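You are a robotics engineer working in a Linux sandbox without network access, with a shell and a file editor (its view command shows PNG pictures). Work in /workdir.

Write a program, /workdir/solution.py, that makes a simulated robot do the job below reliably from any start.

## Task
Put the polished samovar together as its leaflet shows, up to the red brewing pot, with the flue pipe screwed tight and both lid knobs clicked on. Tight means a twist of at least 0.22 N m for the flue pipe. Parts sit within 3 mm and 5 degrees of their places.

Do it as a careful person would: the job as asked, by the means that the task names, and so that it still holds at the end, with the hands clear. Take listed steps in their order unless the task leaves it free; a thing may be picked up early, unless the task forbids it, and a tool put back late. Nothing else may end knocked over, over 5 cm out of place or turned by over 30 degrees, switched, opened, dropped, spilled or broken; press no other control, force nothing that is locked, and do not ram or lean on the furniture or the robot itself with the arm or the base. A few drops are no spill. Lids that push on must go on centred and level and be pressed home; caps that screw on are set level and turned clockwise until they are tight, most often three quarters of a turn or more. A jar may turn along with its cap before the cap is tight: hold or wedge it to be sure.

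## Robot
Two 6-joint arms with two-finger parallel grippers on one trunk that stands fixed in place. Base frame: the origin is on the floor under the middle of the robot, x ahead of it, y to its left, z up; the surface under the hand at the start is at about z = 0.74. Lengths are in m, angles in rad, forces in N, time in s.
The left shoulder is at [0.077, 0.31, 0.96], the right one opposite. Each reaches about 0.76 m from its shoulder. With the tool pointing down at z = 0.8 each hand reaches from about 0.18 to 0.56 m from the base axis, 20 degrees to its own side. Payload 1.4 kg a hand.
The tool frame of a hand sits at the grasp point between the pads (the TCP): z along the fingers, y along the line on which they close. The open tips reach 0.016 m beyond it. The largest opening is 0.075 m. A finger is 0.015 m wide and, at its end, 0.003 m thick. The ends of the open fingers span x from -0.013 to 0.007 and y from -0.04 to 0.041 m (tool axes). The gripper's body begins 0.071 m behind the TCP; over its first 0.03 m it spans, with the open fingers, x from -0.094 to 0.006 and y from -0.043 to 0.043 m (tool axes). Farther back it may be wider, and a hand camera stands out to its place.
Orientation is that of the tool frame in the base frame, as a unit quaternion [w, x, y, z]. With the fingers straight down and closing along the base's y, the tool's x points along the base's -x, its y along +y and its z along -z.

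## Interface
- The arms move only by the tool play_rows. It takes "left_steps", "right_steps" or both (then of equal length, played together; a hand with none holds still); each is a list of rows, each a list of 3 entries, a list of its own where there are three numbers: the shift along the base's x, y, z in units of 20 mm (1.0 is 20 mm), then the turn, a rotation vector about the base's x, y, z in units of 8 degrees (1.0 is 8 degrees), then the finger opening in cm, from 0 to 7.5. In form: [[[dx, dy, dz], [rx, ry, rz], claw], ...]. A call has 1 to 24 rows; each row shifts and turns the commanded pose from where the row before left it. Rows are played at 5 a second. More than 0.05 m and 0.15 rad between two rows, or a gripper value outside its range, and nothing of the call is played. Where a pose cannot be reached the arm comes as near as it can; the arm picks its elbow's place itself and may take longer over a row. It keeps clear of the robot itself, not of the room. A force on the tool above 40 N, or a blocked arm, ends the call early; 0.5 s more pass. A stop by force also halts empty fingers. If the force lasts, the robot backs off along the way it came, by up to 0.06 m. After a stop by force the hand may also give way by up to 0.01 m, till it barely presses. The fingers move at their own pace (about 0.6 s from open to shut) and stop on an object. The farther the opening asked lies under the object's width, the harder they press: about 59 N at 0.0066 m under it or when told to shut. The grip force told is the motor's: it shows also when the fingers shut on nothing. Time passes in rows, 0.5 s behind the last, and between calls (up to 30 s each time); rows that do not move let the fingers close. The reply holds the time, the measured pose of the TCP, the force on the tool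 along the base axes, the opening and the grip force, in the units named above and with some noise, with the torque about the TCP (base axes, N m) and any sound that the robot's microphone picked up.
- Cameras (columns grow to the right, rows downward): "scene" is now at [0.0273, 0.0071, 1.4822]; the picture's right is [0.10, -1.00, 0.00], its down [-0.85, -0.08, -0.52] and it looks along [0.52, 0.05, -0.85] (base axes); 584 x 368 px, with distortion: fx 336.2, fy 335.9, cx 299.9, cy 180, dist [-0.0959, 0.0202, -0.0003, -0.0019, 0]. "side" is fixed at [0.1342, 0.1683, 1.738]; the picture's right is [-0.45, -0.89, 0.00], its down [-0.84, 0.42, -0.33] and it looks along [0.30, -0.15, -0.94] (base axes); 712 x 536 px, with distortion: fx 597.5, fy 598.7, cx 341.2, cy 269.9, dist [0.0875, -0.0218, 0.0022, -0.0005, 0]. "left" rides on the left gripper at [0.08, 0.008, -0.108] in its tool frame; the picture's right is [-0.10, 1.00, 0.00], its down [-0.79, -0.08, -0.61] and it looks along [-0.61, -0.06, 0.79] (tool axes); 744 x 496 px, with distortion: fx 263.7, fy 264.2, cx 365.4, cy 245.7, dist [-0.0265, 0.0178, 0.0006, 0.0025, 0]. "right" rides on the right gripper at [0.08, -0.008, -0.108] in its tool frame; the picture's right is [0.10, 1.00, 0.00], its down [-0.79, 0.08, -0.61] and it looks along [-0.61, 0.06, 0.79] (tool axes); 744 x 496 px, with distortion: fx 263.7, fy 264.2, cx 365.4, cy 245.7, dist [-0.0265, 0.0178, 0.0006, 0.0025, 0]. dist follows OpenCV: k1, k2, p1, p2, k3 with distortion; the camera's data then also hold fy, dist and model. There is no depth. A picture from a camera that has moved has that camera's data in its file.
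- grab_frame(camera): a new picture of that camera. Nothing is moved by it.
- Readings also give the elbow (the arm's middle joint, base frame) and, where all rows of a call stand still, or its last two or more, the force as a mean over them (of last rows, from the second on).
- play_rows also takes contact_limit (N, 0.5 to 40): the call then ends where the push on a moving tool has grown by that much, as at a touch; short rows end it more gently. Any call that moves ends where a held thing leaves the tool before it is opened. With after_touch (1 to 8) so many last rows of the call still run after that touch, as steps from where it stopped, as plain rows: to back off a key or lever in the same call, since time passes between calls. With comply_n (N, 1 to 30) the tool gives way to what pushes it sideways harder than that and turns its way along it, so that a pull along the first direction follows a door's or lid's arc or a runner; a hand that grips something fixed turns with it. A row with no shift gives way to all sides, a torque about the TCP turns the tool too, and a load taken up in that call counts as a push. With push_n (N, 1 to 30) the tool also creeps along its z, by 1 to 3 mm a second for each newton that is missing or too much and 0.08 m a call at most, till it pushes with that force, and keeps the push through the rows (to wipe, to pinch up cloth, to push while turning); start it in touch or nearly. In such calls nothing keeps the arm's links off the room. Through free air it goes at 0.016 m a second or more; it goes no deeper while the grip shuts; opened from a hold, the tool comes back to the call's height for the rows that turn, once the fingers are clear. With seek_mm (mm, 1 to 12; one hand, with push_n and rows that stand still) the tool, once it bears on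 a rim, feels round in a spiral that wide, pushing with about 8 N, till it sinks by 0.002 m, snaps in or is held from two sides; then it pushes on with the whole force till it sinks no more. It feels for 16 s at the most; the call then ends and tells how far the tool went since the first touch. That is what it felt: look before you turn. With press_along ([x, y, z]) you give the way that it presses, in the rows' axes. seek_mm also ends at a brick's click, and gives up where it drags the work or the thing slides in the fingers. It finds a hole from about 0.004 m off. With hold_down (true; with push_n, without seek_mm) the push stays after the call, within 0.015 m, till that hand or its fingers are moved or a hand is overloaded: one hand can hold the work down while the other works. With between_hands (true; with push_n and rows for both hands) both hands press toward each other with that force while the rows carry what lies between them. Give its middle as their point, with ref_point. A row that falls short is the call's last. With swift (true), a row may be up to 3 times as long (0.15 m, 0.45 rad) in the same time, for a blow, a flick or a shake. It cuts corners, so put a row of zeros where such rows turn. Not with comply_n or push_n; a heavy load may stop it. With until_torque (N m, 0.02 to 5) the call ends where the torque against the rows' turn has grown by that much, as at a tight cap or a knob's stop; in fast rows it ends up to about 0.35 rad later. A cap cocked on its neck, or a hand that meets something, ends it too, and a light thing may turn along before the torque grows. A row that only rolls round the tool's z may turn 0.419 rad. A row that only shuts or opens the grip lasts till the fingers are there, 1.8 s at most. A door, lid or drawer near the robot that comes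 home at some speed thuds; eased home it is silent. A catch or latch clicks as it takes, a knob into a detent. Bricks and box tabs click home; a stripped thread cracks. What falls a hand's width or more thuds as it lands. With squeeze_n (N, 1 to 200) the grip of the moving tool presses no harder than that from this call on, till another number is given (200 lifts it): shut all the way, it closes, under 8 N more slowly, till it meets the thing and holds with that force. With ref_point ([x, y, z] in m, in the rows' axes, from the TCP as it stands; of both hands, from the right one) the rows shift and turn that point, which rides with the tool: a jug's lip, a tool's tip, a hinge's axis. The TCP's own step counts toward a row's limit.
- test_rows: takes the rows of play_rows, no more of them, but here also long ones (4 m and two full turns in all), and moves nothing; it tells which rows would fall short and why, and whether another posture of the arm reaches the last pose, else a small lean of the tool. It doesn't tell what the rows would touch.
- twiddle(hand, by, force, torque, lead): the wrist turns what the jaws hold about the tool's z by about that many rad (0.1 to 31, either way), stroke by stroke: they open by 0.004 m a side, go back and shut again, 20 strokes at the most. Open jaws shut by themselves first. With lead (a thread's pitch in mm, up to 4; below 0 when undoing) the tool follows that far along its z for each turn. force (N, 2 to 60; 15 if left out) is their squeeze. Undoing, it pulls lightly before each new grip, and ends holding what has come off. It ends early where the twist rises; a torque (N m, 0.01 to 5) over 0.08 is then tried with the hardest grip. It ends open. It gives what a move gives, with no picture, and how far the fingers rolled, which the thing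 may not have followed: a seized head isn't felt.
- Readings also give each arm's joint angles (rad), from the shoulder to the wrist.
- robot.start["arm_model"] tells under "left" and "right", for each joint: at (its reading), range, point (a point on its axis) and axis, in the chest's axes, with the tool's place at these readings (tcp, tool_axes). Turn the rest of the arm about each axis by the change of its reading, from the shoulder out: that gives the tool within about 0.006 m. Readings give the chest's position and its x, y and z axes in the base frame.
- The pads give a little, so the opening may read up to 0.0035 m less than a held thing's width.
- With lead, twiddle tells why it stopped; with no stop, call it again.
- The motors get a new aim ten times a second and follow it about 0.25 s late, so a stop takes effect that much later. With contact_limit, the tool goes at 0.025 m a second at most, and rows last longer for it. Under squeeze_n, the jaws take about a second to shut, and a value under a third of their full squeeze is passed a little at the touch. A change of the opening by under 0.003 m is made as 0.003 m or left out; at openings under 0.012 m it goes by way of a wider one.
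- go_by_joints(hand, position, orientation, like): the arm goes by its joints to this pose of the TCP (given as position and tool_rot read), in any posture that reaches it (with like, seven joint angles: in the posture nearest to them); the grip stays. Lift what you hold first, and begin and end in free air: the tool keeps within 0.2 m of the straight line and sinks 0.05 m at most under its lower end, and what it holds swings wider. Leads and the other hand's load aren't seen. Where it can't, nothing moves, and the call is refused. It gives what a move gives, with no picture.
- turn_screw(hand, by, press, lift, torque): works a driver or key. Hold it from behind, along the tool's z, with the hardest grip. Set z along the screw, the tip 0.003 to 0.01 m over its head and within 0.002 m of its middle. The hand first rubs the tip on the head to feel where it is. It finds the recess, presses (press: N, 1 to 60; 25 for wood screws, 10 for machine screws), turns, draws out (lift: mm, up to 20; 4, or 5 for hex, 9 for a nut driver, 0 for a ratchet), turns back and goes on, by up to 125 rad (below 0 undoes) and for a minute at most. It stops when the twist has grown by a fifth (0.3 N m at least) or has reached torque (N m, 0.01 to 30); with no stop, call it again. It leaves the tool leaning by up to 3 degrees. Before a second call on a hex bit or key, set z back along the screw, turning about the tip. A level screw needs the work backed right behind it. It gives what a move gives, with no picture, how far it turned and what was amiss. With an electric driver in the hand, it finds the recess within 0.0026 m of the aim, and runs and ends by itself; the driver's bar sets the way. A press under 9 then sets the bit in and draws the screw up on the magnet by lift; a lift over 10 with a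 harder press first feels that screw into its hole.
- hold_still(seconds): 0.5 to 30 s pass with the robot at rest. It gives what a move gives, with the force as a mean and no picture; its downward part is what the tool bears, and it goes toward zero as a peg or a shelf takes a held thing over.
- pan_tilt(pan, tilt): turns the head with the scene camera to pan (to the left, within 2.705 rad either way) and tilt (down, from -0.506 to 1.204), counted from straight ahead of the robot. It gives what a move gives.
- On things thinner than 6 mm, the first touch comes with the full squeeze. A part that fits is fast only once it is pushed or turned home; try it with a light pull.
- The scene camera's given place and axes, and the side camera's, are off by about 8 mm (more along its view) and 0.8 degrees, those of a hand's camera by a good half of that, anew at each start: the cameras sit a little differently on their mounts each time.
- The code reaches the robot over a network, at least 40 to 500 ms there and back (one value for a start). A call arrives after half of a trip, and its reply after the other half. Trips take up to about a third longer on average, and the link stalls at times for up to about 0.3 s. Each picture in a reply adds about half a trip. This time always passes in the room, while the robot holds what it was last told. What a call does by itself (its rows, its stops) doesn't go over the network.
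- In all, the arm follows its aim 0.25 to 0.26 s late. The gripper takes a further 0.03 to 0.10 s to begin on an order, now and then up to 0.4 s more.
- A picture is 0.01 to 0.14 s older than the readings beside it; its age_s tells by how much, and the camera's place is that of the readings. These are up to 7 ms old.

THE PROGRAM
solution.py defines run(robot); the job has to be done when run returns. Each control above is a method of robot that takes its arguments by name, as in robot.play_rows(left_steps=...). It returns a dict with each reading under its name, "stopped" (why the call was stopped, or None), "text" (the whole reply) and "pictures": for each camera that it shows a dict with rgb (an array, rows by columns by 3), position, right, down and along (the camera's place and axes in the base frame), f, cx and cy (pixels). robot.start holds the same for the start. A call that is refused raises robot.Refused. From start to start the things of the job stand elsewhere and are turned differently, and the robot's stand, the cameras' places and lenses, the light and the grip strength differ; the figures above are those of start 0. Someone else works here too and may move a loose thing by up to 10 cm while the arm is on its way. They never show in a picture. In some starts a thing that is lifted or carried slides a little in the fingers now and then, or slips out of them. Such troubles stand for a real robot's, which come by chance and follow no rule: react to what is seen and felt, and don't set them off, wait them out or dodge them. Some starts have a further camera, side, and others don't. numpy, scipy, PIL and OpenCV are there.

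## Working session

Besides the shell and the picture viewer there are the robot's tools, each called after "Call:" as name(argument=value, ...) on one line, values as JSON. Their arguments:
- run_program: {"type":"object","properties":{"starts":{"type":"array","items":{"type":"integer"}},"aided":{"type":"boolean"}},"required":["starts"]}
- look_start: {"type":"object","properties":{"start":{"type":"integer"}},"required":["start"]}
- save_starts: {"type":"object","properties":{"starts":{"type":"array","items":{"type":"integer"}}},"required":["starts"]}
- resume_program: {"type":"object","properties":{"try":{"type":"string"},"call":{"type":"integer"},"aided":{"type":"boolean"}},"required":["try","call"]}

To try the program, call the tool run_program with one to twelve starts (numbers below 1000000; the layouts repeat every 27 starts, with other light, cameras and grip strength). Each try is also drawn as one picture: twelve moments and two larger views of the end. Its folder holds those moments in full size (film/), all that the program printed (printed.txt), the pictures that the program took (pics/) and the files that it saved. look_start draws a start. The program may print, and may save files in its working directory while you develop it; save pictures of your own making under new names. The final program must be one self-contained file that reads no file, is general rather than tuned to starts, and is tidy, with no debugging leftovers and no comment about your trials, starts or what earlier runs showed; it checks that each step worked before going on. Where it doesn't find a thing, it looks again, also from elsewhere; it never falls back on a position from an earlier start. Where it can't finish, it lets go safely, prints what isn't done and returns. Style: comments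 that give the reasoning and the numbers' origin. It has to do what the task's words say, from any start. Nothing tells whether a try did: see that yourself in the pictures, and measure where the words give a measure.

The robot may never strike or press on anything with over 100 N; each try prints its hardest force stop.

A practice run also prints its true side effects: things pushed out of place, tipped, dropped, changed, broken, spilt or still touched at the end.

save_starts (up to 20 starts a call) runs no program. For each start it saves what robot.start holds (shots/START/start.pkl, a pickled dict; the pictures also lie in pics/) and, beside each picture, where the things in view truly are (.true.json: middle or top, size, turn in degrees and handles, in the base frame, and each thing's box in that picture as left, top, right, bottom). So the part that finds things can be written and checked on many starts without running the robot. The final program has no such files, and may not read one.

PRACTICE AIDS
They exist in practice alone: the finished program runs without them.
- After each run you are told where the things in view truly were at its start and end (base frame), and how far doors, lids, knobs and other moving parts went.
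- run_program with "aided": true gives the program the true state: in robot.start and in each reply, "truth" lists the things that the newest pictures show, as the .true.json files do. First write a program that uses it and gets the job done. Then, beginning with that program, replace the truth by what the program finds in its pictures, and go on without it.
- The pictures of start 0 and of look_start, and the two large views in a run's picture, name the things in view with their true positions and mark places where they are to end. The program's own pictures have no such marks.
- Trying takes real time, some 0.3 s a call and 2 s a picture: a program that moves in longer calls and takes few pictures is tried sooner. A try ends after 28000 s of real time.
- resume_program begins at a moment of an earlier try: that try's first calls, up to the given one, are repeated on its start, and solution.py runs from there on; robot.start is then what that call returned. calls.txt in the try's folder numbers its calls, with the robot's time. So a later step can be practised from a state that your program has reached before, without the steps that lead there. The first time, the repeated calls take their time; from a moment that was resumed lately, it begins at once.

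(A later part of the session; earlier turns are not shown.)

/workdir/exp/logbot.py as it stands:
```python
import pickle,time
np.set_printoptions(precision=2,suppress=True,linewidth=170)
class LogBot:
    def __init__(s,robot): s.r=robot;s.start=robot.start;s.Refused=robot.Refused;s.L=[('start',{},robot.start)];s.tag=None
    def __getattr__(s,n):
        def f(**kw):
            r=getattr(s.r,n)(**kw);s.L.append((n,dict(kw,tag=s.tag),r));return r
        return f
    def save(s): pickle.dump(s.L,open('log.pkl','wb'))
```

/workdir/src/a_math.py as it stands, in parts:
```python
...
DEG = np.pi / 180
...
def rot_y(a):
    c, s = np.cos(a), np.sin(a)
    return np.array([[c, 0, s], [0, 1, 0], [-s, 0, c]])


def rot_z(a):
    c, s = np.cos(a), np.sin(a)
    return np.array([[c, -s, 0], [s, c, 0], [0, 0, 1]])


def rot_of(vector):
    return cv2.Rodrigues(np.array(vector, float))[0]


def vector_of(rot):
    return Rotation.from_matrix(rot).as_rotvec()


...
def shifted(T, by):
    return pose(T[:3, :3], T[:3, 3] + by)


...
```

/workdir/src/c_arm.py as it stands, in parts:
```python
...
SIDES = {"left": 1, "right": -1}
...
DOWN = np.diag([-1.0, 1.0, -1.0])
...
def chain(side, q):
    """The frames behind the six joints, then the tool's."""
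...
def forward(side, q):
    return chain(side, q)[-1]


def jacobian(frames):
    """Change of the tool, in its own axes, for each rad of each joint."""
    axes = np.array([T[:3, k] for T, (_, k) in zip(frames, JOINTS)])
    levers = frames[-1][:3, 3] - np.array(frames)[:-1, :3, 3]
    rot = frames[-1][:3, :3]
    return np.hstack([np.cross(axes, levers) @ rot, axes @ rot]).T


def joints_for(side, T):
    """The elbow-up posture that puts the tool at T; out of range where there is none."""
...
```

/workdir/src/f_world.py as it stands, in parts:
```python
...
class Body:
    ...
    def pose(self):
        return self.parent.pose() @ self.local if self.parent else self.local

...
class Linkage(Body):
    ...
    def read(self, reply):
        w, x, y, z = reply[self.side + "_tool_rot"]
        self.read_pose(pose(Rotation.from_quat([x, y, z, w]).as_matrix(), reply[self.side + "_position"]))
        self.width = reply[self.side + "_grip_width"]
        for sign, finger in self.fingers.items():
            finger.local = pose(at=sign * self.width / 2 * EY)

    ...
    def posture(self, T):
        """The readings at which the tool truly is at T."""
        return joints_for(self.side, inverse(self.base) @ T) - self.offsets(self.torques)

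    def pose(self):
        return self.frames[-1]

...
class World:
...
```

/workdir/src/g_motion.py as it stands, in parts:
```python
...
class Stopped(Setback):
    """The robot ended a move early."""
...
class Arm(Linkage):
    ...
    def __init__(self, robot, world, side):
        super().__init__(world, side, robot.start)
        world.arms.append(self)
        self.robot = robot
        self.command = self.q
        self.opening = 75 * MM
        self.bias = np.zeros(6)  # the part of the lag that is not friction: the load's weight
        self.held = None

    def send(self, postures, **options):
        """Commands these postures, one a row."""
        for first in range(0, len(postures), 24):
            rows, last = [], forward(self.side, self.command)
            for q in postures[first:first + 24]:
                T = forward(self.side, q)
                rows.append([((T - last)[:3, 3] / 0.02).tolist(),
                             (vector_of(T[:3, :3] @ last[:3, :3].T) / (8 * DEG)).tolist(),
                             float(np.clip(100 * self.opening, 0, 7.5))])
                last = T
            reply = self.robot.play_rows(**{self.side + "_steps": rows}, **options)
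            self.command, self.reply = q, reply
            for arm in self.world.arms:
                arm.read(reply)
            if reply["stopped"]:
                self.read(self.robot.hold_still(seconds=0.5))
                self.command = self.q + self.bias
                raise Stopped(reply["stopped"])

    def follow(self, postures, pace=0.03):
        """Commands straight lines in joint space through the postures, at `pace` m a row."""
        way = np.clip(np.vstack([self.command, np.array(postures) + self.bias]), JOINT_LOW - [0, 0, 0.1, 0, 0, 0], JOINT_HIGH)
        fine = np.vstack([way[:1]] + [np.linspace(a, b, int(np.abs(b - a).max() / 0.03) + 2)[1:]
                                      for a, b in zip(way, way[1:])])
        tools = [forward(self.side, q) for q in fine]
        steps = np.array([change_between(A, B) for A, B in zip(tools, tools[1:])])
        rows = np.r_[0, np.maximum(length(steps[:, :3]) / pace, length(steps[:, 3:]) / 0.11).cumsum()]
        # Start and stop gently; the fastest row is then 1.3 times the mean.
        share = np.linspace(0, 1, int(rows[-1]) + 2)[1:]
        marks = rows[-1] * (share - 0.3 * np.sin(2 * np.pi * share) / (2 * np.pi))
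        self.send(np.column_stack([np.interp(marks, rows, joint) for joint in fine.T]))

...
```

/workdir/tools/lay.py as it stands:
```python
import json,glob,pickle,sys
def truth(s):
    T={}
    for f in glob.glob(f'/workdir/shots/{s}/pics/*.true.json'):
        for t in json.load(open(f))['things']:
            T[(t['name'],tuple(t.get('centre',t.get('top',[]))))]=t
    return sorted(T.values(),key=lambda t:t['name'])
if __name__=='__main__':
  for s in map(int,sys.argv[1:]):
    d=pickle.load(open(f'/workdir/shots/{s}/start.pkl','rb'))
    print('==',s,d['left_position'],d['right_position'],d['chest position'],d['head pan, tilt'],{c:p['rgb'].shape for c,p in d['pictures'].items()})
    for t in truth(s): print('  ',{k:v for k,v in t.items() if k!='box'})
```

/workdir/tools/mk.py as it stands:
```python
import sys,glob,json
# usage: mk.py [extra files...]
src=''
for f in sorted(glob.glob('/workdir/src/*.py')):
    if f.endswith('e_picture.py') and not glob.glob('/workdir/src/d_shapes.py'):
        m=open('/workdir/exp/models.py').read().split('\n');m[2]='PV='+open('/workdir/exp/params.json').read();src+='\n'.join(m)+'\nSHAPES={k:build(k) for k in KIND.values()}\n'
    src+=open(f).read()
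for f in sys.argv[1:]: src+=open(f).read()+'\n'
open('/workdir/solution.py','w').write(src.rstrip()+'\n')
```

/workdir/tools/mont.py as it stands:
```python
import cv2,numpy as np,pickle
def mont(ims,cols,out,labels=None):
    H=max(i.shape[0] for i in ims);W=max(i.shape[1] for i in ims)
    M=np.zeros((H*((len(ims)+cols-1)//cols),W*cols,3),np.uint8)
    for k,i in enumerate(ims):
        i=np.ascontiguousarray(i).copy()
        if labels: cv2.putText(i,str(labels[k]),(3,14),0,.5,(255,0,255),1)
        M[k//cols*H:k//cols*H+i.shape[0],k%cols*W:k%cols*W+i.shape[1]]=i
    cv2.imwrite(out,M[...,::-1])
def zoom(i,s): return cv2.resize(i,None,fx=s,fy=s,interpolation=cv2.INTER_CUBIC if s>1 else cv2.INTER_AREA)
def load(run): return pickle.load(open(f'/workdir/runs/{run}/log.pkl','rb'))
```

```bash
cd /workdir; python - <<'E'
import re
s=open('src/g_motion.py').read()
a=s.index('    def send(');b=s.index('    def follow(')
s=s[:a]+'''    def send(self, postures, **options):
        """Commands these postures, one a row."""
        for first in range(0, len(postures), 24):
            rows = []
            for self.command in postures[first:first + 24]:
                # The robot rounds each row, so they are rounded here and the rest is carried on.
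                T = forward(self.side, self.command)
                shift = (T - self.sent)[:3, 3].round(4)
                turn = vector_of(T[:3, :3] @ self.sent[:3, :3].T).round(3)
                self.sent = pose(rot_of(turn) @ self.sent[:3, :3], self.sent[:3, 3] + shift)
                rows.append([(shift / 0.02).tolist(), (turn / (8 * DEG)).tolist(),
                             float(np.clip(100 * self.opening, 0, 7.5))])
            self.reply = reply = self.robot.play_rows(**{self.side + "_steps": rows}, **options)
            for arm in self.world.arms:
                arm.read(reply)
            if reply["stopped"]:
                raise Stopped(reply["stopped"])

'''+s[b:]
s=s.replace("        self.opening = 75","        self.sent = forward(side, self.q)\n        self.opening = 75")
open('src/g_motion.py','w').write(s)
E
cat > exp/e2.py <<'E'
def run(robot):
    robot=LogBot(robot);t0=time.time();R=[]
    try: go(robot,R)
    finally: robot.save();pickle.dump(R,open('R.pkl','wb'))
def go(robot,R):
    world=World();arms={s:Arm(robot,world,s) for s in SIDES}
    a=arms['right'];S='right'
    def tool(az,tilt,roll,p): return pose(rot_z(az*DEG)@rot_y(-tilt*DEG)@DOWN@rot_z(roll*DEG),p)
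    rng=np.random.default_rng(int(robot.start['left_position'][0]*1e4))
    for mode in 'ABCD':
      lag=np.array([a.FRICTION,-a.FRICTION])
      def jstep(q,n=1,hold=None):
          way=q-a.q;w=np.clip(way/1.5e-3,-1,1);c=q+lag[0]*(1+w)/2+lag[1]*(1-w)/2
          if hold is not None: c=np.where(hold,a.command,c)
          a.follow([c],.01 if n==1 else .03) if n else a.send([c])
          e=q-a.q;lag[0]+=.5*e*(w>.99);lag[1]+=.5*e*(w<-.99)
      for k in range(6):
        T=tool(40,20*(k%2),0,np.array([.37,0,.90])+rng.normal(0,.008,3))
        a.follow([a.posture(shifted(T,[*rng.normal(0,.02,2),.03]))])
        jstep(a.posture(T),1);T=shifted(T,[*rng.normal(0,.0015,2),0]);E=[];last=np.zeros(3)
        for it in range(8):
            dz=-.003*(it>=4);T=shifted(T,[0,0,dz])
            e=(T-a.pose())[:3,3];H=rot_z(a.q[0]);E.append((e-[0,0,dz])@H*1e3)
            J=a.pose()[:3,:3]@jacobian(a.frames)[:3]
            if mode=='A': jstep(a.posture(T),0)
            if mode=='B':
                eh=e@H;sg=np.sign(eh)*(np.abs(eh)>.0005);kick=(sg-last)*[.0008,.0012,0];last=sg
                a.send([joints_for(S,shifted(forward(S,a.command),H@(eh*[.7,.7,0]+kick)+[0,0,dz]))])
            if mode=='C':
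                if dz: a.command=a.command+a.posture(T)-a.posture(shifted(T,[0,0,-dz]))
                dq=np.zeros(6);dq[3:5]=np.linalg.solve(J[:2,3:5],e[:2])
                if dz: a.send([a.command+.7*dq])
                else: jstep(a.q+dq,0,dq==0)
            if mode=='D':
                dq=np.linalg.pinv(J)@(e*[1,1,0])+a.posture(T)-a.posture(shifted(T,[0,0,-dz]));jstep(a.q+dq,0)
        E.append((T-a.pose())[:3,3]@H*1e3);R.append((mode,k,np.array(E),lag.copy()))
    robot.tag='K';a.opening=0
    p=[.33,-.05,0] if abs(robot.start['left_position'][0]-.2707)<1e-3 else None
    if p:
        a.follow([a.posture(tool(40,0,0,np.add(p,[0,0,.86])))]);T=tool(40,0,0,np.add(p,[0,0,.752]));q=a.posture(T);a.follow([q],.01)
        fr=chain(S,q);J=fr[-1][:3,:3]@jacobian(fr)[:3]
        for K in ([60,60,60,10,10,10],[60,60,60,20,10,10],[60,60,60,40,10,10],[60,60,40,20,10,10]):
            for F in ((0,0,-8),(0,0,-16),(-2,2,-16),(2,-2,-16),(2,2,-16),(-2,-2,-16),(0,0,-8)):
                a.follow([q+J.T@F/K],.005);a.send([a.command]*4);robot.L[-1][1]['cmd']=a.command
        a.follow([q],.005);a.follow([a.posture(shifted(T,[0,0,.05]))])
E
python tools/mk.py exp/logbot.py exp/e2.py
cat > tmp/k3.py <<'E'
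import sys,glob;sys.path.insert(0,'tools')
from mont import *
for f in ('a_math','b_solid','c_arm'): exec(open(f'src/{f}.py').read())
np.set_printoptions(precision=1,suppress=True,linewidth=190)
R=sum([pickle.load(open(f,'rb')) for f in glob.glob(f'runs/{sys.argv[1]}_*/R.pkl')],[])
for m in 'ABCD':
  for t in (0,1):
    E=np.array([r[2] for r in R if r[0]==m and r[1]%2==t]);print(m,t,*np.sqrt((E**2).mean(0)).T)
for r in R:
    if r[0]=='A' and r[1]==5: print(*r[3]*1e3)
L=load(sys.argv[1]+'_start0');s='right'
def Tof(r):
    w,x,y,z=r[s+'_tool_rot'];return pose(Rotation.from_quat([x,y,z,w]).as_matrix(),r[s+'_position'])
X=[];Y=[]
for name,kw,r in L[1:]:
  if 'cmd' in kw:
    q=joints_for(s,Tof(r));fr=chain(s,q);R=fr[-1][:3,:3];f=np.array(r[s+'_mean force'])@R;w=np.r_[f,np.cross([0,0,.0154],f)]
    X.append(kw['cmd']-q);Y.append(-jacobian(fr).T@w)
    if len(X)%7 in(1,2): print(X[-1]*1e3,r[s+'_mean force'],r[s+'_moment'],r[s+'_position'])
X=np.array(X);Y=np.array(Y)
print([ (np.polyfit(X[:,j],Y[:,j],1).round(2).tolist(),np.corrcoef(X[:,j],Y[:,j])[0,1].round(2).item()) for j in range(6)])
E
```

```text
(no output)
```

Call:
run_program(starts=[0,2], aided=true)

```text
start 0: the program ran to its end; ended at 440 s after 300 calls; force stops 0; side effects: none; picture: runs/011_start0/film.png
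truly, at the start (base frame, m): samovar foot middle [0.468, 0.079, 0.776], turned -87.0 degrees; vent ring middle [0.314, 0.321, 0.752], turned -174.0 degrees; samovar urn middle [0.468, 0.327, 0.796], turned 89.0 degrees; tap key middle [0.534, -0.236, 0.767], turned -174.0 degrees; samovar handle middle [0.614, -0.128, 0.757], turned -82.0 degrees; samovar handle middle [0.622, -0.187, 0.757], turned -82.0 degrees; samovar lid middle [0.477, -0.068, 0.753], turned -88.0 degrees; samovar crown middle [0.341, 0.108, 0.754], turned 119.0 degrees; red brewing pot middle [0.349, -0.198, 0.769], turned -78.0 degrees; brewing pot lid middle [0.443, -0.225, 0.754], turned -106.0 degrees; flue pipe middle [0.618, 0.058, 0.757], turned -62.0 degrees; lid knob middle [0.603, 0.169, 0.749], turned 15.0 degrees; lid knob middle [0.476, 0.206, 0.749], turned -122.0 degrees; large gear middle [0.365, 0.705, 0.764], turned -90.0 degrees; gear cover middle [0.475, 0.67, 0.754], turned -90.0 degrees; paddle beater middle [0.605, 0.6, 0.809], turned -90.0 degrees
truly, at the end (base frame, m): samovar foot middle [0.468, 0.079, 0.776], turned -87.0 degrees; vent ring middle [0.314, 0.321, 0.752], turned -174.0 degrees; samovar urn middle [0.468, 0.327, 0.796], turned 89.0 degrees; tap key middle [0.534, -0.236, 0.767], turned -174.0 degrees; samovar handle middle [0.614, -0.128, 0.757], turned -82.0 degrees; samovar handle middle [0.622, -0.187, 0.757], turned -82.0 degrees; samovar lid middle [0.477, -0.068, 0.753], turned -88.0 degrees; samovar crown middle [0.341, 0.108, 0.754], turned 119.0 degrees; red brewing pot middle [0.349, -0.198, 0.769], turned -78.0 degrees; brewing pot lid middle [0.443, -0.225, 0.754], turned -106.0 degrees; flue pipe middle [0.618, 0.058, 0.757],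 turned -62.0 degrees; lid knob middle [0.603, 0.169, 0.749], turned 15.0 degrees; lid knob middle [0.476, 0.206, 0.749], turned -122.0 degrees; polishing holder middle [0.614, -0.127, 0.753], turned -82.0 degrees; large gear middle [0.365, 0.705, 0.764], turned -90.0 degrees; gear cover middle [0.475, 0.67, 0.754], turned -90.0 degrees

start 2: the program crashed; ended at 17 s after 13 calls; force stops 0; side effects: none; picture: runs/011_start2/film.png
truly, at the start (base frame, m): samovar foot middle [0.458, 0.075, 0.776], turned -159.0 degrees; vent ring middle [0.616, 0.136, 0.752], turned 127.0 degrees; samovar urn middle [0.415, 0.338, 0.796], turned -75.0 degrees; tap key middle [0.666, 0.05, 0.767], turned 163.0 degrees; samovar handle middle [0.628, -0.144, 0.757], turned -97.0 degrees; samovar handle middle [0.62, -0.203, 0.757], turned -97.0 degrees; samovar lid middle [0.494, -0.148, 0.753], turned -92.0 degrees; samovar crown middle [0.311, -0.011, 0.754], turned -118.0 degrees; red brewing pot middle [0.344, -0.146, 0.769], turned -59.0 degrees; brewing pot lid middle [0.41, -0.255, 0.754], turned 90.0 degrees; flue pipe middle [0.626, 0.308, 0.757], turned -10.0 degrees; lid knob middle [0.606, 0.035, 0.749], turned -149.0 degrees; lid knob middle [0.336, 0.179, 0.749], turned -113.0 degrees; polishing holder middle [0.628, -0.143, 0.753], turned -97.0 degrees
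truly, at the end (base frame, m): samovar foot middle [0.458, 0.075, 0.776], turned -159.0 degrees; vent ring middle [0.616, 0.136, 0.752], turned 127.0 degrees; samovar urn middle [0.415, 0.338, 0.796], turned -75.0 degrees; tap key middle [0.666, 0.05, 0.767], turned 163.0 degrees; samovar handle middle [0.628, -0.144, 0.757], turned -97.0 degrees; samovar handle middle [0.62, -0.203, 0.757], turned -97.0 degrees; samovar lid middle [0.494, -0.148, 0.753], turned -92.0 degrees; samovar crown middle [0.311, -0.011, 0.754], turned -118.0 degrees; red brewing pot middle [0.344, -0.146, 0.769], turned -59.0 degrees; brewing pot lid middle [0.41, -0.255, 0.754], turned 90.0 degrees; flue pipe middle [0.626, 0.308, 0.757], turned -10.0 degrees; lid knob middle [0.606, 0.035, 0.749], turned -149.0 degrees; lid knob middle [0.336, 0.179, 0.749], turned -113.0 degrees; polishing holder middle [0.628, -0.143, 0.753], turned -97.0 degrees
Traceback (most recent call last):
  File "solution.py", line 985, in run
    try: go(robot,R)
         ~~^^^^^^^^^
  File "solution.py", line 1007, in go
    if mode=='A': jstep(a.posture(T),0)
                  ~~~~~^^^^^^^^^^^^^^^^
  File "solution.py", line 997, in jstep
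    a.follow([c],.01 if n==1 else .03) if n else a.send([c])
                                                 ~~~~~~^^^^^
  File "solution.py", line 947, in send
    self.reply = reply = self.robot.play_rows(**{self.side + "_steps": rows}, **options)
                         ~~~~~~~~~~~~~~~~~~~~^^^^^^^^^^^^^^^^^^^^^^^^^^^^^^^^^^^^^^^^^^^
  File "solution.py", line 979, in f
    r=getattr(s.r,n)(**kw);s.L.append((n,dict(kw,tag=s.tag),r));return r
Refused: row 1 steps farther than a row can; nothing moved
```

```bash
cd /workdir; python tmp/k3.py 011
```

```text
A 0 [16.3 16.1 16.3 16.4 16.4 16.4 16.4 16.4 16.5] [13.6 11.9 11.9 11.8 11.8 11.8 11.8 11.8 11.8] [5.8 4.2 4.1 3.9 3.8 5.3 6.8 8.2 9.8]
A 1 [1.1 1.5 0.7 0.5 0.6 1.3 0.3 1.  0.6] [3.2 0.8 0.4 0.4 0.4 0.6 0.5 0.6 0.3] [2.1 1.5 1.7 1.3 0.4 0.7 1.  1.3 0.6]
B 0 [3.2 3.  4.4 4.2 4.5 5.2 3.6 3.9 0.8] [1.1 0.6 0.8 0.4 0.6 0.8 0.3 0.3 0.2] [1.2 6.3 1.7 6.3 3.  7.3 4.7 6.6 1.1]
B 1 [1.9 2.4 1.6 0.7 0.8 0.7 2.3 1.3 0.7] [0.6 0.3 0.6 0.3 0.6 0.3 0.6 0.4 0.8] [2.1 2.3 2.3 3.2 4.2 2.8 1.2 3.1 2. ]
C 0 [1.6 4.6 0.7 0.8 1.8 2.5 1.3 1.  0.6] [1.2 1.  0.2 1.1 0.5 0.  0.2 0.  0.2] [1.9 1.8 1.2 1.1 0.9 1.1 1.1 2.9 2. ]
C 1 [4.2 0.6 0.7 0.3 0.5 1.8 0.6 0.7 0.8] [1.8 0.7 0.5 0.7 0.7 0.7 0.5 0.4 0.3] [1.5 1.  1.  1.2 1.1 2.1 1.1 2.1 3.9]
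D 0 [2.  3.1 3.2 2.7 0.9 1.1 1.3 1.  0.9] [1.8 0.7 1.  1.1 0.9 1.  0.6 0.9 0.6] [2.2 0.5 3.  3.9 3.6 3.9 4.7 5.4 5.5]
D 1 [1.  2.1 0.7 0.6 0.7 1.3 0.8 0.3 0.5] [2.5 0.9 0.8 0.5 0.7 0.8 0.9 0.9 0.8] [2.5 2.3 2.3 2.3 2.3 3.8 5.1 4.7 4.7]
[ 3.6 13.8  3.6  7.5  6.4  6.2] [ -7.3 -18.8 -12.   -3.   -5.   -2.9]
[ -4.9  53.8  23.9 -37.2   0.3  -2.6] [-1.0, 0.13, 10.82] [-0.01, -0.05, 0.01] [0.3304, -0.0473, 0.7551]
[ -5.2  96.5  41.9 -66.7   4.4  -2.9] [1.13, 1.92, 20.53] [-0.07, 0.01, 0.01] [0.3296, -0.0473, 0.7531]
[ -1.2  51.2  27.1 -23.5   8.2   1.1] [0.41, 1.13, 11.09] [-0.02, 0.0, 0.04] [0.3304, -0.0476, 0.7549]
[ -1.8  92.8  47.8 -38.9  13.1   0.5] [0.44, 0.72, 19.83] [0.02, -0.03, 0.01] [0.3294, -0.0474, 0.7531]
[ -0.5  52.1  26.  -13.7  10.   -0.8] [1.13, 1.73, 10.62] [-0.03, 0.03, 0.05] [0.3303, -0.0475, 0.755]
[ -0.7  89.9  52.6 -26.9  14.6   1.6] [0.45, 1.22, 19.01] [0.03, -0.08, 0.04] [0.3295, -0.0476, 0.7531]
[ -0.5  51.2  37.3 -22.3  10.   -0.8] [2.52, 2.85, 11.65] [-0.08, 0.05, 0.0] [0.3304, -0.0474, 0.7548]
[ -2.1  97.6  56.5 -29.5  12.3  -2.3] [2.54, 3.44, 20.15] [-0.02, 0.0, 0.02] [0.3282, -0.0484, 0.7524]
[([70.6, -0.01], 0.97), ([79.15, 0.09], 0.97), ([67.2, 0.62], 0.85), ([7.39, 0.06], 0.51), ([10.43, 0.05], 0.97), ([9.71, -0.03], 0.97)]
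```

```bash
cd /workdir
python - <<'E'
import sys;sys.path.insert(0,'tools')
import lay,numpy as np
for s in range(27):
    T=lay.truth(s);d={}
    for t in T: d.setdefault(t['name'],[]).append(t)
    R={'samovar foot':60,'vent ring':27,'samovar urn':30,'flue pipe':17,'samovar lid':60,'lid knob':9,'samovar crown':23,'red brewing pot':25,'brewing pot lid':17,'tap key':5}
    P=np.array([(*t['centre'][:2],R[t['name']]/1e3) for t in T if t['name'] in R])
    f=lambda n:[(t['centre'][:2],t['yaw']) for t in d.get(n,[])]
    print(s,'xmin %.3f ymin %.3f'%((P[:,0]-P[:,2]).min(),(P[:,1]-P[:,2]).min()),'gear',f('large gear'),'leaf',f('samovar leaflet'),[n for n in d if n not in R and n not in('large gear','samovar leaflet','samovar handle','polishing holder','gear cover','paddle beater')])
E
python - <<'E'
import sys;sys.path.insert(0,'/workdir/tools')
from mont import *
ims=[zoom(cv2.imread(f'/workdir/shots/{s}/pics/000_scene.png')[...,::-1],.66) for s in (1,3,5,8,12,14,18,20,22,23,24,26)]
mont(ims,4,'/workdir/tmp/a.png',(1,3,5,8,12,14,18,20,22,23,24,26))
E
```

```text
0 xmin 0.287 ymin -0.242 gear [([0.365, 0.705], -90.0)] leaf [] []
1 xmin 0.208 ymin -0.399 gear [] leaf [] []
2 xmin 0.288 ymin -0.272 gear [] leaf [] []
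3 xmin 0.204 ymin -0.141 gear [] leaf [] []
4 xmin 0.243 ymin -0.340 gear [] leaf [] []
5 xmin 0.249 ymin -0.305 gear [] leaf [] []
6 xmin 0.323 ymin -0.185 gear [([0.365, 0.805], -90.0)] leaf [] []
7 xmin 0.266 ymin -0.245 gear [([0.315, 0.755], -90.0)] leaf [] []
8 xmin 0.272 ymin -0.324 gear [] leaf [] []
9 xmin 0.307 ymin -0.347 gear [] leaf [] []
10 xmin 0.293 ymin -0.182 gear [] leaf [] []
11 xmin 0.300 ymin -0.207 gear [] leaf [] []
12 xmin 0.288 ymin -0.213 gear [] leaf [] []
13 xmin 0.300 ymin -0.407 gear [] leaf [] []
14 xmin 0.254 ymin -0.185 gear [] leaf [] []
15 xmin 0.325 ymin -0.207 gear [] leaf [] []
16 xmin 0.257 ymin -0.251 gear [] leaf [] []
17 xmin 0.211 ymin -0.208 gear [] leaf [] []
18 xmin 0.173 ymin -0.211 gear [] leaf [([0.707, 0.245], -82.0)] []
19 xmin 0.309 ymin -0.264 gear [] leaf [] []
20 xmin 0.310 ymin -0.247 gear [] leaf [] []
21 xmin 0.304 ymin -0.404 gear [] leaf [] []
22 xmin 0.254 ymin -0.294 gear [] leaf [] []
23 xmin 0.287 ymin -0.258 gear [] leaf [] []
24 xmin 0.198 ymin -0.276 gear [] leaf [([0.675, 0.131], -92.0)] []
25 xmin 0.280 ymin -0.185 gear [] leaf [] []
26 xmin 0.252 ymin -0.286 gear [] leaf [] []
```

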